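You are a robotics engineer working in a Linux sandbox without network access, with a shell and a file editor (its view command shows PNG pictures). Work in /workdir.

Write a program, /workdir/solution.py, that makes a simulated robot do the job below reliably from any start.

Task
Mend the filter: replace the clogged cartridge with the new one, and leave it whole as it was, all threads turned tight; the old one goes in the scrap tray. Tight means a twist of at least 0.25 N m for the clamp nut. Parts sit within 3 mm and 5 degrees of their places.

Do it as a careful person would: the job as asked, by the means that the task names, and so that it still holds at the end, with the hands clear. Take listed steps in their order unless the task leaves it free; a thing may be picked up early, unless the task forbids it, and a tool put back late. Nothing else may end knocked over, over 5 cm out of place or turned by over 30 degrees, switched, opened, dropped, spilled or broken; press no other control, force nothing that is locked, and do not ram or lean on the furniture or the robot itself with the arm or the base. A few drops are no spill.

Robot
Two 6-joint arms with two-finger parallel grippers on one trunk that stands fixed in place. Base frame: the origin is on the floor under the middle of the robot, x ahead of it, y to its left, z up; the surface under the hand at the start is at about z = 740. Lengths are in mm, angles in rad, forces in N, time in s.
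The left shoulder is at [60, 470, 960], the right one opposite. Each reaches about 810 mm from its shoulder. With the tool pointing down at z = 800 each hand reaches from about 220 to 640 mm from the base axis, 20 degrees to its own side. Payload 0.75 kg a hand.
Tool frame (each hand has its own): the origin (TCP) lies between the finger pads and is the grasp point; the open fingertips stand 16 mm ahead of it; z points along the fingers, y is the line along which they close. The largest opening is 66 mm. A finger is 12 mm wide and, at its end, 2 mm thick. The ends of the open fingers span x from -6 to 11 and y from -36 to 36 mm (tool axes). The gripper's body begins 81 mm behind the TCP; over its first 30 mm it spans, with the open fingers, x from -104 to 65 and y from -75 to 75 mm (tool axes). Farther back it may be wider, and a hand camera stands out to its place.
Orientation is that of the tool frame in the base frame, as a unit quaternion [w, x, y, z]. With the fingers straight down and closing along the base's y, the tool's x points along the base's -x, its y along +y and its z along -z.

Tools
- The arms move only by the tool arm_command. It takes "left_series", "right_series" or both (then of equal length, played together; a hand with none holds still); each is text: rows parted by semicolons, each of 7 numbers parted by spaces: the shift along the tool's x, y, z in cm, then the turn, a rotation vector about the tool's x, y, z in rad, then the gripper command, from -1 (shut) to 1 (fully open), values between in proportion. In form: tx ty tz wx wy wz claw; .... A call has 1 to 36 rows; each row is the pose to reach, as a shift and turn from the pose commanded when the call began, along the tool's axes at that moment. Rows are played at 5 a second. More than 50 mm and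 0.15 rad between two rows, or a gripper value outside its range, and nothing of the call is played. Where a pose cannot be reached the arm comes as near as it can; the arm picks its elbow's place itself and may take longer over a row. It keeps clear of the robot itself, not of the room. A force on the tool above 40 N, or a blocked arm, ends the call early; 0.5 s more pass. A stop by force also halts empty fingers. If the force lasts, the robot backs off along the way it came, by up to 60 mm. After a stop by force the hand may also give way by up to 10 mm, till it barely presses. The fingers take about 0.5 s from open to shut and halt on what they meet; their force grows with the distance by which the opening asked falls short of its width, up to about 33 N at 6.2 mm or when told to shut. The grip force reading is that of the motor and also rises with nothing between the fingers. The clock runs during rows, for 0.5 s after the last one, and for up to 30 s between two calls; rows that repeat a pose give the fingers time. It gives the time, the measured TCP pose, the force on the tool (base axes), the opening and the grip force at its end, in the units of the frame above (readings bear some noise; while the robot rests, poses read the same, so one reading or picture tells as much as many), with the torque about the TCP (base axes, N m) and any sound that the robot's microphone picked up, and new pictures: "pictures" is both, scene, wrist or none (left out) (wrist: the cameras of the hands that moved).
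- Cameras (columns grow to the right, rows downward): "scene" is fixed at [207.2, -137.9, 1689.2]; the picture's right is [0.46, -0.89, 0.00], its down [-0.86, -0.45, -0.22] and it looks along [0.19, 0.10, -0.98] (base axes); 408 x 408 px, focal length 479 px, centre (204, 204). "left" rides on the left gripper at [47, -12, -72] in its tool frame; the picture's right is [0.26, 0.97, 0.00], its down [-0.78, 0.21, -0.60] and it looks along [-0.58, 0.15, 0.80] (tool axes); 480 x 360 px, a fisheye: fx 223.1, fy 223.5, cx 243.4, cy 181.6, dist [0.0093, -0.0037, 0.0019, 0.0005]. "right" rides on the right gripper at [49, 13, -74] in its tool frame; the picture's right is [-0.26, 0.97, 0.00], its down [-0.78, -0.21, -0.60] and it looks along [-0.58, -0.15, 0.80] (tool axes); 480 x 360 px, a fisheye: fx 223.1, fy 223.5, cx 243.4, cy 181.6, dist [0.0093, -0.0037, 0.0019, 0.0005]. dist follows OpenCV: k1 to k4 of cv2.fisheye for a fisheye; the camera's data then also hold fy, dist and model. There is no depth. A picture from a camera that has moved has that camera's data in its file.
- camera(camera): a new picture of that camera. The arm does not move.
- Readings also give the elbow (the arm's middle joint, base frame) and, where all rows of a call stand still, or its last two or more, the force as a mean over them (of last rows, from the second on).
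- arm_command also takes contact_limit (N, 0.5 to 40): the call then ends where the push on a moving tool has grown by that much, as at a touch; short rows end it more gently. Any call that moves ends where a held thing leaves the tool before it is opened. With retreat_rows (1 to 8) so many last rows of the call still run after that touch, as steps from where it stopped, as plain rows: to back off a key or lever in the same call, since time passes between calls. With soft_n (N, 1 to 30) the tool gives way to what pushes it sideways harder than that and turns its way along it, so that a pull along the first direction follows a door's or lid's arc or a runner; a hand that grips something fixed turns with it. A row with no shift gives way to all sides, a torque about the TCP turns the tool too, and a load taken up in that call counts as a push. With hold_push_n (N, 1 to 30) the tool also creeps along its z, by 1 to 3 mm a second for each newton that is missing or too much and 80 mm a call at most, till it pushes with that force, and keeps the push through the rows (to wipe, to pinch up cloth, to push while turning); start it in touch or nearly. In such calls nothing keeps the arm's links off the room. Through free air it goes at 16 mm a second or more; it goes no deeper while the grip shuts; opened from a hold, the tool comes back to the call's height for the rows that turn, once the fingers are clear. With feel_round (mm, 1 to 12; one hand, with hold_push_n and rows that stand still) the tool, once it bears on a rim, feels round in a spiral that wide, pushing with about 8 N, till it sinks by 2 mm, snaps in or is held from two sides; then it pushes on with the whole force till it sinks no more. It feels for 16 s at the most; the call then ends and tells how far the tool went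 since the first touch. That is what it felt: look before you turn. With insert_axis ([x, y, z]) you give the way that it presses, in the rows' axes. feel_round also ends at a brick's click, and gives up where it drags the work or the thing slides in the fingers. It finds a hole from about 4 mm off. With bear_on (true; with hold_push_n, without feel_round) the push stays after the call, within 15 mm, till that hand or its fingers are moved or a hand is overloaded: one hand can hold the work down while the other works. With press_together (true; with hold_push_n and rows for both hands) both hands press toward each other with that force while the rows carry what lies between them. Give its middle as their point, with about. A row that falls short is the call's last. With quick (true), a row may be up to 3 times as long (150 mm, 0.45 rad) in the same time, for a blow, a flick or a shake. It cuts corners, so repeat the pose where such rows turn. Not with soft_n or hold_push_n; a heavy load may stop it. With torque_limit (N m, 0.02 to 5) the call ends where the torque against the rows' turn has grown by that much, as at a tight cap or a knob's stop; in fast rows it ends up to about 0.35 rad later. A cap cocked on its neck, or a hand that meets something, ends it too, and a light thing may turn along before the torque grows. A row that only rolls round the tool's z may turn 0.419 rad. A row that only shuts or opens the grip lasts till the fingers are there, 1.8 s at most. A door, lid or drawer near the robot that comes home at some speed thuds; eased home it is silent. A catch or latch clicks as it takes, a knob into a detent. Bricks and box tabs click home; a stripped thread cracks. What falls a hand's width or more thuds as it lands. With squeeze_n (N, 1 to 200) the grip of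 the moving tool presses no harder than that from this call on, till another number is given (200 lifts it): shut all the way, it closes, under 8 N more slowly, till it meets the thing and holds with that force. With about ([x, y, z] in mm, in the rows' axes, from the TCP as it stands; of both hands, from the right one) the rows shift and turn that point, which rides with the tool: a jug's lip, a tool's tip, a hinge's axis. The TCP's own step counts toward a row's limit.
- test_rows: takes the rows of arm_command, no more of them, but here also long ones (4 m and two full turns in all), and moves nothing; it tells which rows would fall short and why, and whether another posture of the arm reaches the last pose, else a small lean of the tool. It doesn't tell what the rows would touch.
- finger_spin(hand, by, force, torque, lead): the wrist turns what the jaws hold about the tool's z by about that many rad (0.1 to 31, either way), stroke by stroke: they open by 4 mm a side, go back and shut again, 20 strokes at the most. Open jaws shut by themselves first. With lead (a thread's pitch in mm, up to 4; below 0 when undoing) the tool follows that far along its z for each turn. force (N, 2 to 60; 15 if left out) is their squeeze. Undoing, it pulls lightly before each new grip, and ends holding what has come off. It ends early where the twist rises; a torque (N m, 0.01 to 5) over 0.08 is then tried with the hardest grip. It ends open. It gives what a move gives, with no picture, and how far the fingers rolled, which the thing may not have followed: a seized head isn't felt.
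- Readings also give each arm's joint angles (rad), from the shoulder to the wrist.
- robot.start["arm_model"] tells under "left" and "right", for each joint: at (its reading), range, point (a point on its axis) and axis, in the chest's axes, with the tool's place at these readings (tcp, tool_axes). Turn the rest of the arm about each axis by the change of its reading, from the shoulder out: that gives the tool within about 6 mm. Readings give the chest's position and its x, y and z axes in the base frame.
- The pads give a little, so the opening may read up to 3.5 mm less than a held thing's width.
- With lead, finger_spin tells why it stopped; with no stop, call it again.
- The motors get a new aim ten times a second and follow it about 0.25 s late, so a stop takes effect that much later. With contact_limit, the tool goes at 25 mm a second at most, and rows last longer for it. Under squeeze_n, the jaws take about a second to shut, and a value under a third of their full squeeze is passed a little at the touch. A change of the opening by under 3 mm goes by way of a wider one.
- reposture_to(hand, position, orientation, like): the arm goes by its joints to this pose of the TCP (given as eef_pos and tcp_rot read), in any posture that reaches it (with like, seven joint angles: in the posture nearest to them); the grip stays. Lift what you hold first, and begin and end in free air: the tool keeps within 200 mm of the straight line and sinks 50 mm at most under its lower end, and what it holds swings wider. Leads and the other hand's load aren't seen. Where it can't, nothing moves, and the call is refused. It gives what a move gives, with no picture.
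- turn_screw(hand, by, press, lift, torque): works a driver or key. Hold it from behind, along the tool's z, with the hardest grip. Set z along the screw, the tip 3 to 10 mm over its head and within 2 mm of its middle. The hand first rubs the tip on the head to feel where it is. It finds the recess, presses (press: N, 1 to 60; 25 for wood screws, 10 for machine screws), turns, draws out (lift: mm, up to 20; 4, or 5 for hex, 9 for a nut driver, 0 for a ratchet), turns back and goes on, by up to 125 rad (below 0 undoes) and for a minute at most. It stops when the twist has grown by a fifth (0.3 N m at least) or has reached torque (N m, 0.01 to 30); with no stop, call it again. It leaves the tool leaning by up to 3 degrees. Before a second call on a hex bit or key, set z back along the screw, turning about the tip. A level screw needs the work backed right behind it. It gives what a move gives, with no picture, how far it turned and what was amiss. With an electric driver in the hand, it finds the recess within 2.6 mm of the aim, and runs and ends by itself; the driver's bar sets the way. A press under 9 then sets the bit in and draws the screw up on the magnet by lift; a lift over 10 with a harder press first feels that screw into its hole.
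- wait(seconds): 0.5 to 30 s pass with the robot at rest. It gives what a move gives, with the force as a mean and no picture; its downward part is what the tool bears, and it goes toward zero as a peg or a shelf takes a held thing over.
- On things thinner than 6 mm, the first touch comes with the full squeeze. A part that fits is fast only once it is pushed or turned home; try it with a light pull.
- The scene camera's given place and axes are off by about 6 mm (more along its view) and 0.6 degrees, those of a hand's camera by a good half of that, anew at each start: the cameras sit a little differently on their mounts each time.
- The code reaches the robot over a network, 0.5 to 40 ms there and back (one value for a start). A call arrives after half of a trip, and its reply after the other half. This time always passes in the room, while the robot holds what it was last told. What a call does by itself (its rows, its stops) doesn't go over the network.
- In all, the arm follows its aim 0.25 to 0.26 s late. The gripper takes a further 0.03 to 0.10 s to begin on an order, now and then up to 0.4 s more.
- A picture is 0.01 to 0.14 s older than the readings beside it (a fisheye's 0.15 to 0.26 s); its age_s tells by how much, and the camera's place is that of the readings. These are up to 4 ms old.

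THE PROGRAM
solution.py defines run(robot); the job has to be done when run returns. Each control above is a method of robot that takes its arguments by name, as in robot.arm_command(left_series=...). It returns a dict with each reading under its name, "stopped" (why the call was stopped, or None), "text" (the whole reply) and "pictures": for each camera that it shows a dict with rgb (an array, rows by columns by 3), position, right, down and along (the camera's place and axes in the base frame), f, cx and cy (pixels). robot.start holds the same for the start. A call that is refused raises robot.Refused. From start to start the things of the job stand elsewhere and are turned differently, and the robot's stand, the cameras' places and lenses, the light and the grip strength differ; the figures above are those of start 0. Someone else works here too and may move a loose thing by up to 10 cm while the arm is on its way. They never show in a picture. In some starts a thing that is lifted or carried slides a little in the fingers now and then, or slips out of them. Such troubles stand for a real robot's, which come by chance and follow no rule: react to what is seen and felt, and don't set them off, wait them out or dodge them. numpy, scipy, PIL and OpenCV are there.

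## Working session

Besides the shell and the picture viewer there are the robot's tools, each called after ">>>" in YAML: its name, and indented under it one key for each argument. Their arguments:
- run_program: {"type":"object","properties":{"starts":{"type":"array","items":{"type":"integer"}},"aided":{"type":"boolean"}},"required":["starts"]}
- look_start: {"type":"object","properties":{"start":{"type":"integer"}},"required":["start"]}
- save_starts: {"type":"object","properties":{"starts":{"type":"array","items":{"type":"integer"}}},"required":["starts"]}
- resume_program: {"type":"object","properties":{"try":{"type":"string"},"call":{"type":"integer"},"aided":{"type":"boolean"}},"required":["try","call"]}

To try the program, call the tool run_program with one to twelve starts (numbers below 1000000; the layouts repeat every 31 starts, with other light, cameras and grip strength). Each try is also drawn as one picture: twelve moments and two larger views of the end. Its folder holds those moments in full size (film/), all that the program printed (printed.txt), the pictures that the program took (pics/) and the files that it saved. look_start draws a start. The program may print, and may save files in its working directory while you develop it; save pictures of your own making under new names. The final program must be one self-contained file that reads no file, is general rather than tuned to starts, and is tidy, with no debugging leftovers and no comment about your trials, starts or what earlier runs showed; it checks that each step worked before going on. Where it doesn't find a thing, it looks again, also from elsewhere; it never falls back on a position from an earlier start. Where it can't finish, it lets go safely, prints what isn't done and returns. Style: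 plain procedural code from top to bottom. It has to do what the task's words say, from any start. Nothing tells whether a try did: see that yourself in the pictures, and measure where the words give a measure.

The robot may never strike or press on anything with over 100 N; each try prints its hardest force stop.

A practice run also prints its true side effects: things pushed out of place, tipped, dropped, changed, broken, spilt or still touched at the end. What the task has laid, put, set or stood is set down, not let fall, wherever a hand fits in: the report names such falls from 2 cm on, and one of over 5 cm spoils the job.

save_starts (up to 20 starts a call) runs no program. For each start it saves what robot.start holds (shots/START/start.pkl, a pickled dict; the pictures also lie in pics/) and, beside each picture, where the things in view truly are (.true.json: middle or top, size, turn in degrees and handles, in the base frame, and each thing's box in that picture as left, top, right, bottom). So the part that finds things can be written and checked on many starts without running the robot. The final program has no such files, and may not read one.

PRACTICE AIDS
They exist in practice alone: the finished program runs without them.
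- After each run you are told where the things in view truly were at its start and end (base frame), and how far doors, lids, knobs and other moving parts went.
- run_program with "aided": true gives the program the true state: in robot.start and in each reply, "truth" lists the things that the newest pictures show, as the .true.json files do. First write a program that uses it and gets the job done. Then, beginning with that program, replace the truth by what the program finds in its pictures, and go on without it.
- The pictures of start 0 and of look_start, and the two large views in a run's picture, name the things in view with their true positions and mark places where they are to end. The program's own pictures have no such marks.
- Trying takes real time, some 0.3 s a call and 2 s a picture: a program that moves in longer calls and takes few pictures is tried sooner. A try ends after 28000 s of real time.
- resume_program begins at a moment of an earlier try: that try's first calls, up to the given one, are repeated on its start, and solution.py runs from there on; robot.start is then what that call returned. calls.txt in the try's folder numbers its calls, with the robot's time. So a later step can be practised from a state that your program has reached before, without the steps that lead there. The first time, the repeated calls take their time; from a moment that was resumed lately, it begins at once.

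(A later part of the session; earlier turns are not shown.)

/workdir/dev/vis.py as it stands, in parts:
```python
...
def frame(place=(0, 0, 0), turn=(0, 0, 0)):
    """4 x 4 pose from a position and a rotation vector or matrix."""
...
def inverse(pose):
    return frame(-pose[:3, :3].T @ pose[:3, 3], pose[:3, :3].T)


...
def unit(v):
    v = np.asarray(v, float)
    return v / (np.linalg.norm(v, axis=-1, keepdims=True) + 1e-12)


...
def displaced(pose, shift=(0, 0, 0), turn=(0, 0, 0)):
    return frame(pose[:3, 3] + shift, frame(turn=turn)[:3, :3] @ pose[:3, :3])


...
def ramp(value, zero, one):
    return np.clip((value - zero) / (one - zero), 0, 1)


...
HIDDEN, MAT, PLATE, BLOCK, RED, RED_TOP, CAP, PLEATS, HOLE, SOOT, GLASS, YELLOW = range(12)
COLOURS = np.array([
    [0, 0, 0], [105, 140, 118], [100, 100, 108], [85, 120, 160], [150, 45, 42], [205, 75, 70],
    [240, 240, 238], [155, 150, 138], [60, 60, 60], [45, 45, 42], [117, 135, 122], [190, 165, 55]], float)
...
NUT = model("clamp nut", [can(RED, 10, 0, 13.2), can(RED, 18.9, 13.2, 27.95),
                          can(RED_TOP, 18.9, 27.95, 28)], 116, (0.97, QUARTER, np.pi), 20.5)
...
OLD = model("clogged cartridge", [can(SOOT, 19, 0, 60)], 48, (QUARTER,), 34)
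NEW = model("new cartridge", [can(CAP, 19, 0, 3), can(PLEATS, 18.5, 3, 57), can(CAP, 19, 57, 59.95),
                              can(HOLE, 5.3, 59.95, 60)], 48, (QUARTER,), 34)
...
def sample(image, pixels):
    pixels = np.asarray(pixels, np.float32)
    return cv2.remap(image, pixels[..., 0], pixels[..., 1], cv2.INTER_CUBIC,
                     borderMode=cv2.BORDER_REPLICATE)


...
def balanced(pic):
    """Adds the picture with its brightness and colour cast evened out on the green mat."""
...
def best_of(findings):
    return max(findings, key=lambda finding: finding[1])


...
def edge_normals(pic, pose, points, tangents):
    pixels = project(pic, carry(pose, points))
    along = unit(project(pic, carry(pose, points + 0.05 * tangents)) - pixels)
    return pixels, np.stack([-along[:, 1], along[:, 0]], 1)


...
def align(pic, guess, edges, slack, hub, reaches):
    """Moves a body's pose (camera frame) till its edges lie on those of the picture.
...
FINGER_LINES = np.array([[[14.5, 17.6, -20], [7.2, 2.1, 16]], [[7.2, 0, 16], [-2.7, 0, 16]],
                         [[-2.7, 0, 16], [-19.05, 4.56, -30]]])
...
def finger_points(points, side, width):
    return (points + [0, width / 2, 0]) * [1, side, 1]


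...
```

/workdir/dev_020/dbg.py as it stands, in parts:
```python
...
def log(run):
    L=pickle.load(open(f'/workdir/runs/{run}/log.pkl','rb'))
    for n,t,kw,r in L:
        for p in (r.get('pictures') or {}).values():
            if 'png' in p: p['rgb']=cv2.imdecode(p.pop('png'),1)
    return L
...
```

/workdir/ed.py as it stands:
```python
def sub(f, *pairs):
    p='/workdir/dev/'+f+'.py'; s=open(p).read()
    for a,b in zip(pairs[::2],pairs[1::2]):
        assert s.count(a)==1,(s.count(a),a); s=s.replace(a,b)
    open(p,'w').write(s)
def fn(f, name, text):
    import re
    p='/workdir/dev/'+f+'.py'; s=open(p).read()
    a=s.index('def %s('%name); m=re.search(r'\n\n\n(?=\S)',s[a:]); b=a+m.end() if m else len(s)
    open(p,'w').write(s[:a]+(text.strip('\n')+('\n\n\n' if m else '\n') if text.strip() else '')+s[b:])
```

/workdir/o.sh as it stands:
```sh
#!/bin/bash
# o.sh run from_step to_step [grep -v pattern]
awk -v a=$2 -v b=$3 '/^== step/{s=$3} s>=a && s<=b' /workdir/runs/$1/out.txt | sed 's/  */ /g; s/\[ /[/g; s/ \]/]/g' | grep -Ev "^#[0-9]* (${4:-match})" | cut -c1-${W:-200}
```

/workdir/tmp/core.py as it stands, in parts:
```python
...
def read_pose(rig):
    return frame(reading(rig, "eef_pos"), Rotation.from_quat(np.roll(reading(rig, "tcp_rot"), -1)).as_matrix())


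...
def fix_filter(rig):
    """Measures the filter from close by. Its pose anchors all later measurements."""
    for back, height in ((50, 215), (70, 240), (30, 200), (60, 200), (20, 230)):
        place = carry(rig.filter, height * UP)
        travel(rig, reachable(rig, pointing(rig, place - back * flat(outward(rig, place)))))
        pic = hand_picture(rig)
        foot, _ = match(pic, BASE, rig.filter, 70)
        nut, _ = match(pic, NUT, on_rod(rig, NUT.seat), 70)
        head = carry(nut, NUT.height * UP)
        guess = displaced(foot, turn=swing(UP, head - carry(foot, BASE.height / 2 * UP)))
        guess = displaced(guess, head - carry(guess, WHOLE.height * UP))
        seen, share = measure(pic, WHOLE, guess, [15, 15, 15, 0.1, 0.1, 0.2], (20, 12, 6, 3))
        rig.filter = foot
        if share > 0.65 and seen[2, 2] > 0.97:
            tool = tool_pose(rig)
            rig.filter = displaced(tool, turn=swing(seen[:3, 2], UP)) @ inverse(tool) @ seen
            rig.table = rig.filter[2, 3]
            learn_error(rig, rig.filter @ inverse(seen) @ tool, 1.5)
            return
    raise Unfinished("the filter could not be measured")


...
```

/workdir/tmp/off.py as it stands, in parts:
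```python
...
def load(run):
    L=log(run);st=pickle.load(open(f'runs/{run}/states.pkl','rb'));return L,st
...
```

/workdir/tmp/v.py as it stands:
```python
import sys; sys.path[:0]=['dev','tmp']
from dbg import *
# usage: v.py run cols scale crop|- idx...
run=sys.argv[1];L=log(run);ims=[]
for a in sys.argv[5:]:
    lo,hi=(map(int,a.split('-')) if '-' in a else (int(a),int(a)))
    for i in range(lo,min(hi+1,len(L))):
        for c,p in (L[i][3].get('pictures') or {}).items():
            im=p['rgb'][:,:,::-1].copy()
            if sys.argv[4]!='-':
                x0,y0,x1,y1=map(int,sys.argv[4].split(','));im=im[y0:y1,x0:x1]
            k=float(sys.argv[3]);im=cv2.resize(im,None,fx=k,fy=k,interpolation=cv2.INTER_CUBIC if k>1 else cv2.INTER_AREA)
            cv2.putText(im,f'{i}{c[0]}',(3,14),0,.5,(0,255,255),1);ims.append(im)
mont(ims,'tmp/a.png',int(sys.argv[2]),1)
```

>>> run_program:
  starts: [99,100,101,103,124,126]
  aided: true

```text
start 99: the program ran to its end; ended at 254 s after 148 calls; force stops 0; side effects: none; picture: runs/023_start99/film.png
truly, at the start (base frame, mm): new cartridge middle [490.0, 107.0, 770.0], turned 83.0 degrees; filter dome middle [415.0, 60.0, 818.0], turned -90.0 degrees; clamp nut middle [415.0, 60.0, 870.0], turned -90.0 degrees; clogged cartridge middle [415.0, 60.0, 818.0], turned -90.0 degrees; scrap top [415.0, -120.0, 744.0], turned -90.0 degrees; scrap tray middle [415.0, -120.0, 757.0], turned -90.0 degrees; white hose plug middle [330.0, 409.0, 748.0], turned 90.0 degrees; red hose plug middle [370.0, 409.0, 748.0], turned 90.0 degrees; blue hose plug middle [290.0, 409.0, 748.0], turned 90.0 degrees; yellow hose plug middle [410.0, 409.0, 748.0], turned 90.0 degrees; green hose plug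 middle [250.0, 409.0, 748.0], turned 90.0 degrees; orange work t-shirt middle [359.0, -459.0, 782.0], its own corners (two of the hem, then the upper outer ends) [[404.0, -363.0, 742.0], [257.0, -430.0, 742.0], [264.0, -481.0, 753.0], [408.0, -425.0, 741.0]], the middle of its top edge [264.0, -498.0, 742.0], 13% lying open; filter leaflet middle [734.0, 89.0, 873.0], turned -86.0 degrees
truly, at the end (base frame, mm): new cartridge middle [490.0, 107.0, 770.0], turned 83.0 degrees; filter dome middle [415.0, 60.0, 818.0], turned -90.0 degrees; clamp nut middle [624.0, -41.0, 754.0], turned 151.0 degrees; clogged cartridge middle [415.0, 60.0, 818.0], turned -90.0 degrees; scrap top [415.0, -120.0, 744.0], turned -90.0 degrees; orange work t-shirt middle [359.0, -459.0, 782.0], its own corners (two of the hem, then the upper outer ends) [[404.0, -363.0, 742.0], [257.0, -430.0, 742.0], [264.0, -481.0, 753.0], [408.0, -425.0, 741.0]], the middle of its top edge [264.0, -498.0, 742.0], 13% lying open; green hose plug middle [250.0, 409.0, 748.0], turned 90.0 degrees; blue hose plug middle [290.0, 409.0, 748.0], turned 90.0 degrees; white hose plug middle [330.0, 409.0, 748.0], turned 90.0 degrees; red hose plug middle [370.0, 409.0, 748.0], turned 90.0 degrees; yellow hose plug middle [410.0, 409.0, 748.0], turned 90.0 degrees; scrap tray middle [415.0, -120.0, 757.0], turned -90.0 degrees
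Trying FORCED NUT rod 8 -0.1 ([619.0, -33.0, 754.0], 180)
Trying again: the clamp nut slipped out of the fingers.
Trying again: the fingers missed the clamp nut.
Stopped: the clamp nut is nowhere to be seen. Not done: take the clamp nut off; take the dome off; put the clo

start 100: the program ran to its end; ended at 460 s after 348 calls; force stops 0; side effects: none; picture: runs/023_start100/film.png
truly, at the start (base frame, mm): new cartridge middle [531.0, 300.0, 770.0], turned -145.0 degrees; filter dome middle [465.0, 110.0, 818.0], turned -90.0 degrees; clamp nut middle [465.0, 110.0, 870.0], turned -90.0 degrees; clogged cartridge middle [465.0, 110.0, 818.0], turned -90.0 degrees; scrap top [465.0, -70.0, 744.0], turned -90.0 degrees; scrap tray middle [465.0, -70.0, 757.0], turned -90.0 degrees; orange work t-shirt middle [409.0, -409.0, 782.0], its own corners (two of the hem, then the upper outer ends) [[454.0, -314.0, 742.0], [307.0, -380.0, 742.0], [314.0, -431.0, 753.0], [458.0, -375.0, 741.0]], the middle of its top edge [314.0, -448.0, 742.0], 13% lying open; green hose plug middle [300.0, 459.0, 748.0], turned 90.0 degrees
truly, at the end (base frame, mm): new cartridge middle [466.0, 109.0, 818.0], turned -170.0 degrees; filter dome middle [428.0, 274.0, 778.0], turned -88.0 degrees; clamp nut middle [315.0, 95.0, 754.0], turned -132.0 degrees; clogged cartridge middle [429.0, -48.0, 774.0], turned -101.0 degrees; scrap top [465.0, -70.0, 744.0], turned -90.0 degrees; orange work t-shirt middle [409.0, -409.0, 782.0], its own corners (two of the hem, then the upper outer ends) [[454.0, -314.0, 742.0], [307.0, -380.0, 742.0], [314.0, -431.0, 753.0], [458.0, -375.0, 741.0]], the middle of its top edge [314.0, -448.0, 742.0], 13% lying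 open; green hose plug middle [300.0, 459.0, 748.0], turned 90.0 degrees; blue hose plug middle [340.0, 459.0, 748.0], turned 90.0 degrees; white hose plug middle [380.0, 459.0, 748.0], turned 90.0 degrees; red hose plug middle [420.0, 459.0, 748.0], turned 90.0 degrees; yellow hose plug middle [460.0, 459.0, 748.0], turned 90.0 degrees
Trying again: the new cartridge is not where it was.
Trying FORCED DOME table 30 -0.6 ([345.0, 241.0, 769.0], 90)
Trying again: the dome slipped out of the fingers.
Trying again: the dome is not where it was.
Stopped: the dome is nowhere to be seen. Not done: put the dome back; screw the clamp nut tight.

start 101: the program ran to its end; ended at 454 s after 349 calls; force stops 0; side effects: none; picture: runs/023_start101/film.png
truly, at the start (base frame, mm): new cartridge middle [523.0, 199.0, 770.0], turned 44.0 degrees; filter dome middle [465.0, 60.0, 818.0], turned -90.0 degrees; clamp nut middle [465.0, 60.0, 870.0], turned -90.0 degrees; clogged cartridge middle [465.0, 60.0, 818.0], turned -90.0 degrees; scrap top [465.0, -120.0, 744.0], turned -90.0 degrees; scrap tray middle [465.0, -120.0, 757.0], turned -90.0 degrees; green hose plug middle [300.0, 409.0, 748.0], turned 90.0 degrees; blue hose plug middle [340.0, 409.0, 748.0], turned 90.0 degrees; white hose plug middle [380.0, 409.0, 748.0], turned 90.0 degrees; red hose plug middle [420.0, 409.0, 748.0], turned 90.0 degrees; orange work t-shirt middle [409.0, -459.0, 782.0], its own corners (two of the hem, then the upper outer ends) [[454.0, -364.0, 742.0], [307.0, -430.0, 742.0], [314.0, -481.0, 753.0], [458.0, -425.0, 741.0]], the middle of its top edge [314.0, -498.0, 742.0], 13% lying open; yellow hose plug middle [460.0, 409.0, 748.0], turned 90.0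 degrees
truly, at the end (base frame, mm): new cartridge middle [620.0, -14.0, 759.0], turned 15.0 degrees; filter dome middle [324.0, 148.0, 778.0], turned -103.0 degrees; clamp nut middle [313.0, 18.0, 754.0], turned 126.0 degrees; clogged cartridge middle [426.0, -104.0, 774.0], turned -90.0 degrees; scrap top [465.0, -120.0, 744.0], turned -90.0 degrees; orange work t-shirt middle [409.0, -459.0, 782.0], its own corners (two of the hem, then the upper outer ends) [[454.0, -364.0, 742.0], [307.0, -430.0, 742.0], [314.0, -481.0, 753.0], [458.0, -425.0, 741.0]], the middle of its top edge [314.0, -498.0, 742.0], 13% lying open
ogged cartridge.
Trying again: the fingers missed the clogged cartridge.
Trying again: the fingers missed the new cartridge.
Trying again: the fingers missed the new cartridge.
Trying again: the fingers missed the new cartridge.
Trying again: the new cartridge slipped out of the fingers.
Stopped: the new cartridge is nowhere to be seen. Not done: fit the new cartridge; put the dome back; screw th

start 103: the program ran to its end; ended at 523 s after 419 calls; force stops 7, the hardest at 47 N; side effects: none; picture: runs/023_start103/film.png
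truly, at the start (base frame, mm): new cartridge middle [463.0, 299.0, 770.0], turned 140.0 degrees; filter dome middle [465.0, 60.0, 818.0], turned -90.0 degrees; clamp nut middle [465.0, 60.0, 870.0], turned -90.0 degrees; clogged cartridge middle [465.0, 60.0, 818.0], turned -90.0 degrees; scrap top [465.0, -120.0, 744.0], turned -90.0 degrees; scrap tray middle [465.0, -120.0, 757.0], turned -90.0 degrees; blue hose plug middle [340.0, 409.0, 748.0], turned 90.0 degrees; white hose plug middle [380.0, 409.0, 748.0], turned 90.0 degrees; green hose plug middle [300.0, 409.0, 748.0], turned 90.0 degrees; red hose plug middle [420.0, 409.0, 748.0], turned 90.0 degrees; yellow hose plug middle [460.0, 409.0, 748.0], turned 90.0 degrees
truly, at the end (base frame, mm): new cartridge middle [465.0, 61.0, 818.0], turned 117.0 degrees; filter dome middle [561.0, 263.0, 769.0], turned -23.0 degrees; clamp nut middle [332.0, 164.0, 754.0], turned -120.0 degrees; clogged cartridge middle [431.0, -102.0, 774.0], turned -101.0 degrees; scrap top [465.0, -120.0, 744.0], turned -90.0 degrees; orange work t-shirt middle [409.0, -459.0, 782.0], its own corners (two of the hem, then the upper outer ends) [[454.0, -363.0, 742.0], [307.0, -430.0, 742.0], [314.0, -481.0, 753.0], [458.0, -425.0, 741.0]], the middle of its top edge [314.0, -498.0, 742.0], 13% lying open; green hose plug middle [300.0, 409.0, 748.0], turned 90.0 degrees; blue hose plug middle [340.0, 409.0, 748.0], turned 90.0 degrees; white hose plug middle [380.0, 409.0, 748.0], turned 90.0 degrees; red hose plug middle [420.0, 409.0, 748.0], turned 90.0 degrees; yellow hose plug middle [460.0, 409.0, 748.0], turned 90.0 degrees
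 way down.
Trying again: the fingers met something on their way down.
Trying again: the fingers met something on their way down.
Trying again: the fingers met something on their way down.
Trying again: the fingers met something on their way down.
Trying again: the fingers met something on their way down.
Stopped: the dome keeps getting lost. Not done: put the dome back; screw the clamp nut tight.

start 124: the program ran to its end; ended at 600 s after 476 calls; force stops 1, the hardest at 42 N; side effects: none; picture: runs/023_start124/film.png
truly, at the start (base frame, mm): new cartridge middle [438.0, 131.0, 770.0], turned -7.0 degrees; filter dome middle [415.0, 10.0, 818.0], turned -90.0 degrees; clamp nut middle [415.0, 10.0, 870.0], turned -90.0 degrees; clogged cartridge middle [415.0, 10.0, 818.0], turned -90.0 degrees; scrap top [415.0, -170.0, 744.0], turned -90.0 degrees; scrap tray middle [415.0, -170.0, 757.0], turned -90.0 degrees; white hose plug middle [330.0, 359.0, 748.0], turned 90.0 degrees; red hose plug middle [370.0, 359.0, 748.0], turned 90.0 degrees; blue hose plug middle [290.0, 359.0, 748.0], turned 90.0 degrees; yellow hose plug middle [410.0, 359.0, 748.0], turned 90.0 degrees; green hose plug middle [250.0, 359.0, 748.0], turned 90.0 degrees; filter leaflet middle [702.0, 15.0, 873.0], turned -75.0 degrees
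truly, at the end (base frame, mm): new cartridge middle [414.0, 10.0, 818.0], turned 28.0 degrees; filter dome middle [416.0, 10.0, 818.0], turned -9.0 degrees; clamp nut middle [415.0, 10.0, 870.0], turned -16.0 degrees; clogged cartridge middle [380.0, -146.0, 774.0], turned -102.0 degrees; scrap top [415.0, -170.0, 744.0], turned -90.0 degrees; green hose plug middle [250.0, 359.0, 748.0], turned 90.0 degrees; blue hose plug middle [290.0, 359.0, 748.0], turned 90.0 degrees; orange work t-shirt middle [359.0, -509.0, 782.0], its own corners (two of the hem, then the upper outer ends) [[404.0, -414.0, 742.0], [257.0, -480.0, 742.0], [264.0, -531.0, 753.0], [408.0, -475.0, 741.0]], the middle of its top edge [264.0, -548.0, 742.0], 13% lying open; white hose plug middle [330.0, 359.0, 748.0], turned 90.0 degrees; red hose plug middle [370.0, 359.0, 748.0], turned 90.0 degrees; yellow hose plug middle [410.0, 359.0, 748.0], turned 90.0 degrees; scrap tray middle [415.0, -170.0, 757.0], turned -90.0 degrees
Trying FORCED DOME table 45 0 ([243.0, 155.0, 769.0], 90)
Trying again: the dome slipped out of the fingers.
Trying FORCED NUT table 45 0 ([271.0, -29.0, 756.0], 53)
Trying again: the clamp nut slipped out of the fingers.
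Done: the filter is whole and tight, and the clogged cartridge is in the tray.

start 126: the program ran to its end; ended at 481 s after 391 calls; force stops 0; side effects: none; picture: runs/023_start126/film.png
truly, at the start (base frame, mm): new cartridge middle [578.0, 136.0, 770.0], turned -170.0 degrees; filter dome middle [465.0, 110.0, 818.0], turned -90.0 degrees; clamp nut middle [465.0, 110.0, 870.0], turned -90.0 degrees; clogged cartridge middle [465.0, 110.0, 818.0], turned -90.0 degrees; scrap top [465.0, -70.0, 744.0], turned -90.0 degrees; scrap tray middle [465.0, -70.0, 757.0], turned -90.0 degrees; orange work t-shirt middle [409.0, -409.0, 782.0], its own corners (two of the hem, then the upper outer ends) [[454.0, -314.0, 742.0], [307.0, -380.0, 742.0], [314.0, -431.0, 753.0], [458.0, -375.0, 741.0]], the middle of its top edge [314.0, -448.0, 742.0], 13% lying open; green hose plug middle [300.0, 459.0, 748.0], turned 90.0 degrees; blue hose plug middle [340.0, 459.0, 748.0], turned 90.0 degrees; white hose plug middle [380.0, 459.0, 748.0], turned 90.0 degrees; red hose plug middle [420.0, 459.0, 748.0], turned 90.0 degrees
truly, at the end (base frame, mm): new cartridge middle [465.0, 109.0, 818.0], turned -178.0 degrees; filter dome middle [466.0, 109.0, 818.0], turned -70.0 degrees; clamp nut middle [465.0, 110.0, 870.0], turned 176.0 degrees; clogged cartridge middle [427.0, -42.0, 774.0], turned -99.0 degrees; scrap top [465.0, -70.0, 744.0], turned -90.0 degrees; orange work t-shirt middle [409.0, -409.0, 782.0], its own corners (two of the hem, then the upper outer ends) [[454.0, -314.0, 742.0], [307.0, -380.0, 742.0], [314.0, -431.0, 753.0], [458.0, -375.0, 741.0]], the middle of its top edge [314.0, -448.0, 742.0], 13% lying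 open; white hose plug middle [380.0, 459.0, 748.0], turned 90.0 degrees; red hose plug middle [420.0, 459.0, 748.0], turned 90.0 degrees; yellow hose plug middle [460.0, 459.0, 748.0], turned 90.0 degrees
Trying FORCED DOME table 35 0.3 ([400.0, 294.0, 778.0], 0)
Trying again: the dome slipped out of the fingers.
Trying FORCED NUT table 35 0 ([335.0, 132.0, 756.0], 54)
Trying again: the clamp nut slipped out of the fingers.
Trying again: the clamp nut is not where it was.
Done: the filter is whole and tight, and the clogged cartridge is in the tray.
```

```bash
cd /workdir && cat > q.sh <<'EOF'
#!/bin/bash
# q.sh run from to first last
W=400 ./o.sh $1 $2 $3 "${H:-settle|measure |lower_to|let_go|ease_down}" | grep -v "lower_to/" | sed 's/ F \[[^]]*\]//; s/ foot \[[^]]*\]//; s/left hand out of reach, approached as far as the arm can/OOR/; s/clogged cartridge/OLD/; s/new cartridge/NEW/; s/clamp nut/NUT/; s/\(\.[0-9]\?\)\([] ]\)/\2/g' | uniq | cut -c1-${W:-130} | sed -n "${4:-1},${5:-40}p"
EOF
chmod +x q.sh; ./q.sh 023_start101 3 4 1 44; echo; ./q.sh 023_start103 5 5 6 36
```

```text
== step 3 scrap_old_cartridge call 135 t 186.4
#135 plan_grip lean 0.52 twist 0.00 stretch 475 cost 0
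#148 close_on RAISED the fingers missed the OLD t200 tcp [465 68 839] ax [18 -21] op 32.9
Trying again: the fingers missed the OLD.
#155 seat_gap -1 [465.0, 59.0, 818]
#155 plan_grip lean 0.52 twist 0.00 stretch 475 cost 0
#162 close_on RAISED the fingers missed the OLD t216 tcp [465 67 839] ax [18 -21] op 33.1
Trying again: the fingers missed the OLD.
#169 seat_gap -1 [465.0, 59.0, 818]
#169 plan_grip lean 0.52 twist 0.00 stretch 475 cost 0
#174 close_on t230 tcp [467 68 842] ax [18 -21] op 33.7
#179 draw_off_rod t236 tcp [467 67 950] ax [19 -21] op 32.4
#183 check_hold [24 0 51] [-28 -0] OLD at [423 -94 838] tilt 1 hd 102 err [2 10 -3] tilt 2
#191 look_again OLD at [422 -97 772] tilt 0 hd 116 err [-4 6 -1] tilt 0
== step 4 fit_new_cartridge call 191 t 249.3
#191 plan_grip lean 0.24 twist 0.40 stretch 487 cost 1
#196 recognise 0.80 NEW at [525 193 769] tilt 0 hd 4 err [2 -5 -0] tilt 0
#201 look_again NEW at [524 192 770] tilt 0 hd -167 err [1 -6 0] tilt 0
#202 close_on RAISED the fingers missed the NEW t263 tcp [522 192 797] ax [13 -2] op 33.2
Trying again: the fingers missed the NEW.
#209 seat_gap inf [523.0, 191.0, 770]
#212 recognise 0.89 NEW at [525 189 769] tilt 0 hd 3 err [2 -1 -0] tilt 0
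#212 plan_grip lean 0.24 twist 0.00 stretch 483 cost 3
#217 recognise 0.86 NEW at [524 189 769] tilt 0 hd -4 err [1 -1 -0] tilt 0
#225 look_again NEW at [523 189 770] tilt 0 hd 168 err [-0 -1 0] tilt 0
#228 close_on RAISED the fingers missed the NEW t288 tcp [521 191 795] ax [11 -7] op 32.7
Trying again: the fingers missed the NEW.
#235 seat_gap inf [521.0, 185.0, 770]
#239 recognise 0.88 NEW at [523 183 769] tilt 0 hd -11 err [2 -1 -0] tilt 0
#239 plan_grip lean 0.20 twist 0.00 stretch 493 cost 5
#243 recognise 0.87 NEW at [522 183 769] tilt 0 hd -3 err [1 -2 -0] tilt 0
#250 look_again NEW at [521 183 770] tilt 0 hd -52 err [0 -2 0] tilt 0
#257 close_on RAISED the fingers missed the NEW t314 tcp [519 183 792] ax [9 -6] op 33.3
Trying again: the fingers missed the NEW.
#264 seat_gap inf [518.0, 177.0, 770]
#267 recognise 0.87 NEW at [520 175 770] tilt 0 hd -29 err [2 -1 -0] tilt 0
#267 plan_grip lean 0.24 twist 1.20 stretch 521 cost 1
#272 recognise 0.83 NEW at [524 166 769] tilt 0 hd 21 err [6 -10 -0] tilt 0
#279 look_again NEW at [523 166 769] tilt 0 hd -170 err [5 -10 -0] tilt 0
#281 close_on t339 tcp [522 166 793] ax [11 7] op 33.9
#287 check_hold [11 0 53] [-13 -0] NEW at [466 62 927] tilt 1 hd -94 err [2 6 -0] tilt 1
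 #299 put_on_rod/press_down/push row 3: the held thing left the tool ['the left tool went since the first touch: [-2.2, 3.3, -18]'
#299 press_down RAISED the NEW slipped out of the fingers t369 tcp [462 62 903] ax [8 -9] op 29.9
#299 put_on_rod RAISED the NEW slipped out of the fingers t369 tcp [462 62 903] ax [8 -9] op 29.9

 #220 transfer/fetch/push ['OOR: row 6 (row 6: joint 2 at its end (1 is at the shoulder); short by 2 mm and 0.07 rad)'] t272 tcp [
Trying FORCED DOME table 30 0 ([335.0, 4.0, 769], 90)
#224 put_on_rod RAISED the dome slipped out of the fingers t278 tcp [320 25 963] ax [-5 8] op 45.2
Trying again: the dome slipped out of the fingers.
#228 seat_gap inf [335.0, 4.0, 769]
#231 recognise 0.84 dome at [335 3 768] tilt 90 hd -59 err [0 -0 -1] tilt 90
#231 plan_grip lean 0.06 twist 0.03 stretch 543 cost 1
#236 recognise 0.62 dome at [334 2 767] tilt 90 hd 120 err [-0 -1 -1] tilt 90
#241 look_again dome at [335 4 770] tilt 90 hd -59 err [0 0 1] tilt 90
#242 close_on t297 tcp [338 -3 778] ax [1 -2] op 56.6
#242 free_spot [560 266 740] twist 1.6
#248 check_hold [45 0 6] [-57 -0] dome at [573 289 910] tilt 93 hd 68 err [0 1 2] tilt 94
#255 plan_grip lean 0.75 twist 1.57 stretch 557 cost 2
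#260 recognise 0.52 dome at [561 264 768] tilt 90 hd 67 err [-0 1 -0] tilt 90
 #267 settle/nudge/push row 2: the force on the tool passed its limit at 47 N (the readings are from aft t332 tcp [574 285 818] ax
 #268 lower_over/move/push row 5: touch t334 tcp [576 284 817] ax [-12 -36] op 65.8
 #269 lower_over/move/push row 3: touch t335 tcp [574 284 819] ax [-14 -36] op 65.8
 #270 lower_over/move/push row 4: touch t336 tcp [575 284 819] ax [-14 -36] op 65.8
Trying again: the fingers met something on their way down.
#277 seat_gap inf [561.0, 263.0, 769]
#280 recognise 0.64 dome at [561 263 768] tilt 90 hd -112 err [0 0 -1] tilt 90
#280 plan_grip lean 0.75 twist 1.58 stretch 554 cost 2
#285 recognise 0.54 dome at [561 264 768] tilt 90 hd -113 err [0 1 -0] tilt 90
 #291 settle/nudge/push row 2: the force on the tool passed its limit at 41 N (the readings are from aft t362 tcp [575 288 819] ax
 #292 lower_over/move/push row 4: touch t363 tcp [574 288 820] ax [-13 -36] op 65.8
 #293 lower_over/move/push row 5: touch t364 tcp [577 287 818] ax [-13 -36] op 65.8
 #294 lower_over/move/push row 4: touch t366 tcp [574 287 819] ax [-14 -36] op 65.8
Trying again: the fingers met something on their way down.
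#301 seat_gap inf [561.0, 263.0, 769]
#304 recognise 0.60 dome at [562 262 768] tilt 90 hd -114 err [1 -0 -0] tilt 90
#304 plan_grip lean 0.75 twist 1.54 stretch 560 cost 2
```

```bash
cd /workdir && W=150 ./o.sh 023_start101 0 2 "settle|lower_to|let_go" | sed 's/ F \[[^]]*\]//' | grep -v lower_to/ | head -44;  python3 tmp/v.py 023_start101 4 1 100,0,400,300 5 8 11 14
```

```text
== step 0 survey call 0 t 0.0
#5 measure_mount 0.39 [47.4 -19.8 -75.4]
#5 search 0.88 filter at [488.5 49.4 812.] tilt 0 hd 0
#8 measure_mount 0.47 [47.1 -19.6 -74.9]
#8 measure 1.00 moved [-10.2 5.9 14.1 -3.1 -4.6 -1.2]
#11 measure 1.00 moved [-2. 4.3 -0.2 -0.1 0. 0.2]
#14 measure 0.98 moved [-3.2 2.2 -2.5 -0.2 -0. -0.]
#17 measure 0.99 moved [0.9 -1.6 0.2 0.1 0. -0.2]
#20 measure 0.97 moved [1.5 -1.8 1.5 0. -0.2 -0.2]
#23 measure 0.99 moved [-1.8 1.5 -0.4 0. 0.1 -0.1]
#26 measure 0.98 moved [5.1 -4.9 4.6 0.1 -0.2 0.6]
#26 search 0.80 scrap tray at [465.5 -122.3 757.5] tilt 0 hd -39 err [0.5 -2.3 0.5] tilt 0
#26 search 0.71 new cartridge at [524.9 199.8 770.] tilt 0 hd -39 err [1.9 0.8 0.] tilt 0
#27 search 0.96 scrap tray at [459.3 -114.7 757.5] tilt 0 hd -39 err [-5.7 5.3 0.5] tilt 0
#27 search 0.78 new cartridge at [528.5 194.8 770.] tilt 0 hd -39 err [5.5 -4.2 0.] tilt 0
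#30 measure 1.00 moved [5.6 -2.8 5.5 0.9 -0.2 0.5]
#30 search 0.42 scrap tray at [441.7 -137.8 757.5] tilt 0 hd -39 err [-23.3 -17.8 0.5] tilt 0
#30 search 0.75 new cartridge at [522.7 200.2 770.] tilt 0 hd -39 err [-0.3 1.2 0.] tilt 0
== step 1 take_nut_off call 30 t 29.9
#36 measure 0.97 moved [-0.1 0.4 -0.1 -0.1 -0.2 0.]
#38 close_on t41 tcp [465.4 62.7 878.5] ax [-0.4 0.9] op 36.2 foot [0.8 2.9 116.7]
#43 close_on t51 tcp [466.1 62.4 877.1] ax [-0.3 0.8] op 36.4 foot [1.8 2.6 117.]
#50 close_on t63 tcp [467. 62.4 880.6] ax [0.1 0.5] op 36.5 foot [1.2 2.8 117.9]
#54 close_on t72 tcp [466. 62.3 882.1] ax [0. 0.2] op 36.4 foot [0.9 2.5 118.9]
#58 close_on t82 tcp [466. 62.5 883.6] ax [0. 0.2] op 36.1 foot [0.5 2.7 120.]
#62 close_on t92 tcp [465.9 62.4 885.9] ax [0. 0.2] op 36.5 foot [1. 2.5 121.2]
#66 close_on t102 tcp [465.1 62.3 888.4] ax [-0. 0.1] op 36.1 foot [0.4 2.3 122.]
 #67 fetch/undo_nut/roll row 9: the held thing left the tool t105 tcp [463.8 56.8 892.2] ax [0.4 -0.7] op 27.1 foot [-1.2 -3.3 125.8]
Trying again: the clamp nut slipped out of the fingers.
#72 seat_gap 5.3 [465.0, 60.0, 876.0]
#78 close_on t117 tcp [466.5 62.5 885.7] ax [-0.3 0.6] op 36.0 foot [0.3 3. 121.]
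#85 close_on t129 tcp [466. 62.6 883.] ax [-0.4 0.7] op 36.5 foot [1. 2.8 122.4]
#87 draw_off_rod t134 tcp [463.8 58.8 915.5] ax [0.1 0.1] op 36.3 foot [-1. -1.5 154.9]
#87 free_spot [321.4 11.9 740.] twist 0.0
#92 check_hold [0.4 0. 20.7] [-0.4 -0.] clamp nut at [337. -23.8 859.7] tilt 2 hd 129 err [10. -4.8 0.7] tilt 2
#102 recognise 0.94 clamp nut at [312. 18.3 754.6] tilt 0 hd -42 err [-1. 0.3 0.6] tilt 0
== step 2 take_dome_off call 102 t 150.7
#102 plan_grip lean 0.20 twist 0.00 stretch 541 cost 0
#116 close_on t166 tcp [467.9 65.4 847.9] ax [7.4 -8.3] op 55.4 foot [3.7 4.5 39.7]
#121 draw_off_rod t171 tcp [468.5 66.2 963.3] ax [7.5 -8.5] op 55.4 foot [4.4 5.2 155.1]
#121 free_spot [329.2 155.7 740.] twist 0.0
#126 check_hold [11.8 -0. 67.2] [-11.3 0.] dome at [349.9 127.1 878.2] tilt 1 hd 115 err [6.9 4.1 1.2] tilt 2
#135 recognise 0.67 dome at [326.2 147.5 778.6] tilt 0 hd -28 err [2.2 -0.5 0.6] tilt 0
```

View /workdir/tmp/a.png

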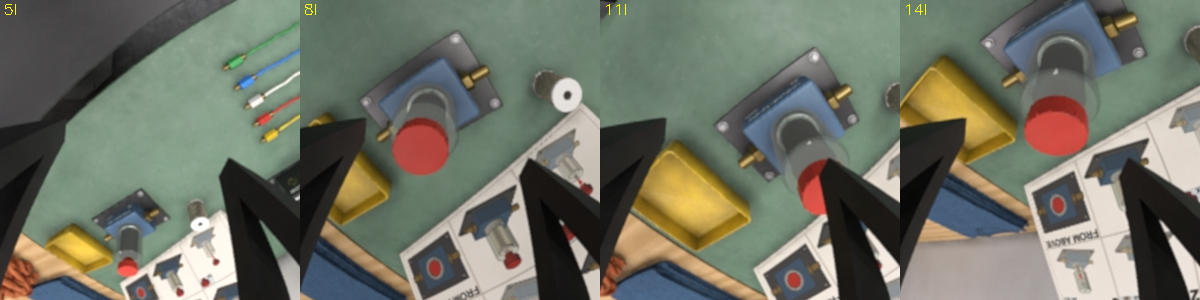

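>>> save_starts:
  starts: [155,156,157,158,159,160,161,162,163,164,165,166,186,187,188,189,190,191,192,193]

```text
shots/155: start.pkl, pics/000_scene.true.json, pics/000_right.true.json, pics/000_left.true.json
shots/156: start.pkl, pics/000_scene.true.json, pics/000_right.true.json, pics/000_left.true.json
shots/157: start.pkl, pics/000_scene.true.json, pics/000_right.true.json, pics/000_left.true.json
shots/158: start.pkl, pics/000_scene.true.json, pics/000_right.true.json, pics/000_left.true.json
shots/159: start.pkl, pics/000_scene.true.json, pics/000_right.true.json, pics/000_left.true.json
shots/160: start.pkl, pics/000_scene.true.json, pics/000_right.true.json, pics/000_left.true.json
shots/161: start.pkl, pics/000_scene.true.json, pics/000_right.true.json, pics/000_left.true.json
shots/162: start.pkl, pics/000_scene.true.json, pics/000_right.true.json, pics/000_left.true.json
shots/163: start.pkl, pics/000_scene.true.json, pics/000_right.true.json, pics/000_left.true.json
shots/164: start.pkl, pics/000_scene.true.json, pics/000_right.true.json, pics/000_left.true.json
shots/165: start.pkl, pics/000_scene.true.json, pics/000_right.true.json, pics/000_left.true.json
shots/166: start.pkl, pics/000_scene.true.json, pics/000_right.true.json, pics/000_left.true.json
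shots/186: start.pkl, pics/000_scene.true.json, pics/000_right.true.json, pics/000_left.true.json
shots/187: start.pkl, pics/000_scene.true.json, pics/000_right.true.json, pics/000_left.true.json
shots/188: start.pkl, pics/000_scene.true.json, pics/000_right.true.json, pics/000_left.true.json
shots/189: start.pkl, pics/000_scene.true.json, pics/000_right.true.json, pics/000_left.true.json
shots/190: start.pkl, pics/000_scene.true.json, pics/000_right.true.json, pics/000_left.true.json
shots/191: start.pkl, pics/000_scene.true.json, pics/000_right.true.json, pics/000_left.true.json
shots/192: start.pkl, pics/000_scene.true.json, pics/000_right.true.json, pics/000_left.true.json
shots/193: start.pkl, pics/000_scene.true.json, pics/000_right.true.json, pics/000_left.true.json
```

```bash
cd /workdir && cat > tmp/e9.py <<'EOF'
import sys; sys.path.insert(0,'.')
from ed import *
V,C,J='vis','ctl','job'
fn(V,'measure_mount','''def finger_edges(width):
    """Points and tangents along the outline of both fingers, in the tool frame."""
    points, tangents = [], []
    spots = (np.linspace(0.2, 0.92, 14), np.linspace(0.25, 0.75, 5), np.linspace(0.08, 0.9, 14))
    for side in (-1, 1):
        for (a, b), along in zip(finger_points(FINGER_LINES, side, width), spots):
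            points += [a + t * (b - a) for t in along]
            tangents += [side * unit(b - a)] * len(along)
    return np.array(points), np.array(tangents)


def measure_mount(pic, mount, width):
    """The hand camera's true pose in the tool frame, and the share of the fingers' outline that agrees."""
    points, tangents = finger_edges(width)
    change = np.tile(COLOURS[MAT] - COLOURS[SOOT], (len(points), 1))
    starts = [displaced(inverse(mount), (x, y, z))
              for x in range(-12, 13, 2) for y in range(-12, 13, 2) for z in range(-28, 29, 4)]
    contrasts = []
    for start in starts:
        pixels, normals = edge_normals(pic, start, points, tangents)
        light = ramp(sample(pic["colour"], [pixels + k * normals for k in (-8, -3, 3, 8)]).mean(-1), 60, 100)
        contrasts.append(np.mean(light[2:] - light[:2]))
    pose, share = best_of(align(pic, starts[i], lambda p: (points, *edge_normals(pic, p, points, tangents), change),
                                [5, 5, 5, 0.006, 0.006, 0.006], frame(mount[:3, 3]), (8, 5, 2.5, 2))
                          for i in np.argsort(contrasts)[:-6:-1])
    return inverse(pose), share
''')
sub(J,'''        if share > 0.65 and seen[2, 2] > 0.97:''','''        if share > 0.65 and seen[2, 2] > 0.97 and rig.mounts[rig.hand][1] > 0.7:''','"the filter could not be measured"','"the filter and the fingers could not be measured"')
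EOF
python3 tmp/e9.py && cat > tmp/t11.py <<'EOF'
from off import *
import glob,time
np.set_printoptions(precision=1,suppress=True)
D=[];Sh=[];t=time.time()
for r in sorted(glob.glob('runs/01[57]_*')+glob.glob('runs/02[123]_*')):
    L=pickle.load(open(r+'/log.pkl','rb'));old=pickle.loads(pickle.load(open(r+'/ck.pkl','rb'))[1][1])['mounts']['left'][0];o=[]
    for i in [i for i in range(12) if L[i][0]=='camera'][:2]:
        p=dict(L[i][3]['pictures']['left']);p['rgb']=cv2.imdecode(p['png'],-1);pic=S.balanced(p)
        rig=SimpleNamespace(hand='left',reply=L[i-1][3]);g=S.inverse(S.read_pose(rig))@pic['pose']
        m,sh=S.measure_mount(pic,g,rig.reply['left_opening']);o.append((sh,np.abs(m-old)[:3,3].max()))
    D.append((S.inverse(g)@m)[:3,3])
    if o[1][1]>.4 or o[0][1]>.6 or o[1][0]<.95: print(r[5:],D[-1],'%.2f %.1f'%o[0],'%.2f %.1f'%o[1])
print((time.time()-t)/len(D)/2)
for f in sorted(glob.glob('shots/*/start.pkl')):
    s=pickle.load(open(f,'rb'))
    for h in('left','right'):
        pic=S.balanced(s['pictures'][h]);rig=SimpleNamespace(hand=h,reply=s);g=S.inverse(S.read_pose(rig))@pic['pose']
        m,sh=S.measure_mount(pic,g,s[h+'_opening']);D.append((S.inverse(g)@m)[:3,3]);Sh.append(sh)
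print(np.round(100*np.sort(Sh)[:20]),len(Sh))
print(len(D),np.mean(D,0),np.std(D,0),np.abs(D).max(0))
EOF
python3 tmp/t11.py
```

```text
022_start97 [-2.4 -1.9 -8.6] 1.00 6.6 0.98 6.6
023_start101 [-2.7 -2.5 15.8] 0.88 14.5 1.00 14.6
023_start99 [ 2.6  3.3 -8.2] 1.00 0.0 0.98 0.5
0.295859228009763
[83. 86. 86. 86. 89. 89. 89. 91. 92. 92. 92. 94. 94. 94. 94. 94. 94. 94. 95. 95.] 64
110 [-0.1  0.9  1.1] [1.9 2.2 4.4] [ 4.8  5.8 15.8]
```

```bash
cd /workdir && ./q.sh 023_start100 5 5 5 32; echo; ./q.sh 023_start99 1 1 10 26; echo; grep -B6 -A4 "passed its limit" runs/023_start124/out.txt | cut -c1-150; echo; ./q.sh 023_start126 6 6 5 24; python3 tmp/v.py 023_start103 3 1 - 260 280 26
```

```text
#220 close_on t272 tcp [347 239 809] ax [1 -1] op 56.1
Trying FORCED DOME table 30 -0 ([345.0, 241.0, 769], 90)
#226 put_on_rod RAISED the dome slipped out of the fingers t282 tcp [342 241 972] ax [25 -21] op 45.1
Trying again: the dome slipped out of the fingers.
#230 seat_gap inf [345.0, 241.0, 769]
#233 recognise 0.63 dome at [344 240 768] tilt 90 hd -38 err [-0 -0 -0] tilt 90
#233 plan_grip lean 0.00 twist 0.00 stretch 376 cost 0
#237 recognise 0.54 dome at [345 241 768] tilt 90 hd -36 err [0 0 -0] tilt 90
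#242 look_again dome at [345 240 770] tilt 90 hd -38 err [0 -0 1] tilt 90
#243 close_on t299 tcp [352 237 780] ax [-0 0] op 56.8
#243 free_spot [425 272 740] twist 1.1
#249 check_hold [44 0 9] [-57 -0] dome at [452 284 908] tilt 92 hd 35 err [0 2 1] tilt 91
#256 plan_grip lean 0.75 twist 1.07 stretch 506 cost 2
#261 recognise 0.52 dome at [425 267 767] tilt 90 hd 35 err [0 0 -1] tilt 90
#267 look_again dome at [424 268 770] tilt 90 hd 34 err [-0 1 1] tilt 90
#273 close_on t335 tcp [436 276 775] ax [-32 -22] op 55.7
#273 free_spot [425 272 740] twist 1.1
#278 check_hold [31 -0 38] [-40 0] dome at [453 289 914] tilt 45 hd 37 err [0 2 5] tilt 134
#285 plan_grip lean 0.04 twist 0.00 stretch 413 cost 0
#291 recognise 0.41 dome at [427 274 778] tilt 180 hd 54 err [-0 0 0] tilt 180
#291 plan_grip lean 0.75 twist 0.73 stretch 535 cost 1
#297 recognise 0.14 dome at [424 276 768] tilt 90 hd 27 err [-3 2 -10] tilt 180
Trying again: the dome is not where it was.
#302 seat_gap inf [428.0, 274.0, 778]
#305 recognise 0.37 dome at [427 275 778] tilt 180 hd -14 err [-0 1 0] tilt 180
#308 search 0.75 dome at [495 88 778] tilt 0 hd 108 err [67 -185 0] tilt 180
#311 recognise 0.25 dome at [469 123 774] tilt 90 hd -180 err [41 -150 -4] tilt 180
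#311 recognise 0.30 dome at [450 149 774] tilt 90 hd -0 err [22 -124 -3] tilt 180

#75 draw_off_rod t115 tcp [413 61 924] ax [-0 1] op 37.0
 #78 transfer/fetch/set_fingers ['heard: thud'] t118 tcp [418 55 950] ax [-0 5] op 66.0
Trying FORCED NUT rod 8 -0 ([619.0, -33.0, 754], 180)
#80 free_spot [389 220 740] twist 0.0
Trying again: the NUT slipped out of the fingers.
#85 seat_gap inf [619.0, -33.0, 754]
#88 search 0.77 NUT at [601 -22 756] tilt 56 hd -4 err [-17 10 2] tilt 180
#91 recognise 0.85 NUT at [617 -33 753] tilt 180 hd -143 err [-1 -0 -0] tilt 180
#91 plan_grip lean 0.82 twist 0.08 stretch 596 cost 40
#95 recognise 0.77 NUT at [618 -34 754] tilt 180 hd -132 err [-0 -1 0] tilt 180
 #97 settle/nudge/push ['OOR: row 1 (row 1: joint 2 at its end (1 is at the shoulder); short by 7 mm and 0 rad)'] t149 tcp [607 -2
 #98 settle/nudge/push ['OOR: row 1 (row 1: joint 2 at its end (1 is at the shoulder); short by 5 mm and 0 rad)'] t150 tcp [607 -2
 #99 settle/nudge/push ['OOR: row 1 (row 1: joint 2 at its end (1 is at the shoulder); short by 6 mm and 0 rad)'] t150 tcp [607 -2
 #100 settle/nudge/push ['OOR: row 1 (row 1: joint 2 at its end (1 is at the shoulder); short by 5 mm and 0 rad)'] t151 tcp [608 -
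 #101 settle/nudge/push ['OOR: row 1 (row 1: joint 2 at its end (1 is at the shoulder); short by 5 mm and 0 rad)'] t152 tcp [608 -
 #102 settle/nudge/push ['OOR: row 1 (row 1: joint 2 at its end (1 is at the shoulder); short by 4 mm and 0 rad)'] t153 tcp [608 -
 #103 lower_over/move/push ['OOR: row 2 (row 2: joint 2 at its end (1 is at the shoulder); short by 5 mm and 0 rad)'] t154 tcp [60

   #364 lower_to/move/push  ["left hand out of reach, approached as far as the arm can: row 1 (row 1: the arm would meet the robot's body; short by 4.
   #365 lower_to/move/push  ["left hand out of reach, approached as far as the arm can: row 1 (row 1: the arm would meet the robot's body; short by 4.
#365 lower_to t437 tcp [313.7 159.8 811.8] ax [27.8 22.3] op 36.6 F [1.2 0.8 1.5] foot [-96.5 153.4  44.9]
#365 free_spot [459.6 243.2 740. ] twist 1.6
#370 check_hold [-13.8   0.1  23.4] [35.3 -0. ] clamp nut at [475.1 273.9 907.9] tilt 37 hd -119 err [-0.9  2.9 -0.1] tilt 36
#373 settle n=2 miss [ 0.8  0.6 -1.1  0.3 -0.2 -0.2]
   #375 settle/nudge/push row 3: the force on the tool passed its limit at 42 N (the readings are from aft  t453 tcp [464.8 244.4 807.9] ax [-15.3 -31
#375 settle n=2 miss [ -3.5   1.9 -25.    0.1   0.2  -1.5]
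   #376 lower_to/move/push row 3: touch  t454 tcp [465.2 244.4 807.7] ax [-15.1 -31.9] op 36.6 F [-1.4  0.4 -0.3] foot [ 51.9 230.5  40.7]
   #377 lower_to/move/push row 4: touch  t456 tcp [466.  244.7 807.4] ax [-14.9 -31.7] op 36.6 F [-1.2 -1.4  2.5] foot [ 52.8 230.9  40.5]
#377 lower_to t456 tcp [466.  244.7 807.4] ax [-14.9 -31.7] op 36.6 F [-1.2 -1.4  2.5] foot [ 52.8 230.9  40.5]

#263 close_on t312 tcp [317 109 762] ax [0 -0] op 36.2
Trying FORCED NUT table 35 0 ([335.0, 132.0, 756], 54)
#269 put_on_rod RAISED the NUT slipped out of the fingers t320 tcp [314 114 925] ax [-0 0] op 26.5
Trying again: the NUT slipped out of the fingers.
#273 seat_gap inf [319.0, 120.0, 754]
#276 recognise 0.94 NUT at [318 119 754] tilt 0 hd 125 err [-0 -0 0] tilt 0
#276 plan_grip lean 0.00 twist 0.00 stretch 435 cost 0
#280 recognise 0.94 NUT at [318 119 753] tilt 0 hd 23 err [-0 -1 -0] tilt 0
#285 look_again RAISED the NUT is not where it was t335 tcp [317 121 765] ax [-0 0] op 66.2
Trying again: the NUT is not where it was.
#291 seat_gap inf [371.0, 52.0, 754]
#294 recognise 0.00 NUT at [348 153 754] tilt 0 hd 23 err [-22 101 0] tilt 0
#294 recognise 0.93 NUT at [368 51 754] tilt 0 hd 124 err [-2 -0 0] tilt 0
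#294 plan_grip lean 0.48 twist 0.81 stretch 458 cost 9
#298 recognise 0.93 NUT at [369 51 754] tilt 0 hd 71 err [-1 -0 0] tilt 0
#303 look_again NUT at [369 51 755] tilt 0 hd 159 err [-1 -0 1] tilt 0
#305 close_on t358 tcp [365 53 761] ax [26 -2] op 36.6
#310 check_hold [4 0 21] [-25 -0] NUT at [465 111 920] tilt 1 hd 120 err [1 -0 -0] tilt 0
#321 check_hold [3 0 21] [-24 -0] NUT at [466 108 877] tilt 1 hd 137 err [1 -1 0] tilt 0
#321 put_on_rod t372 tcp [461 112 884] ax [19 -16] op 36.6
```

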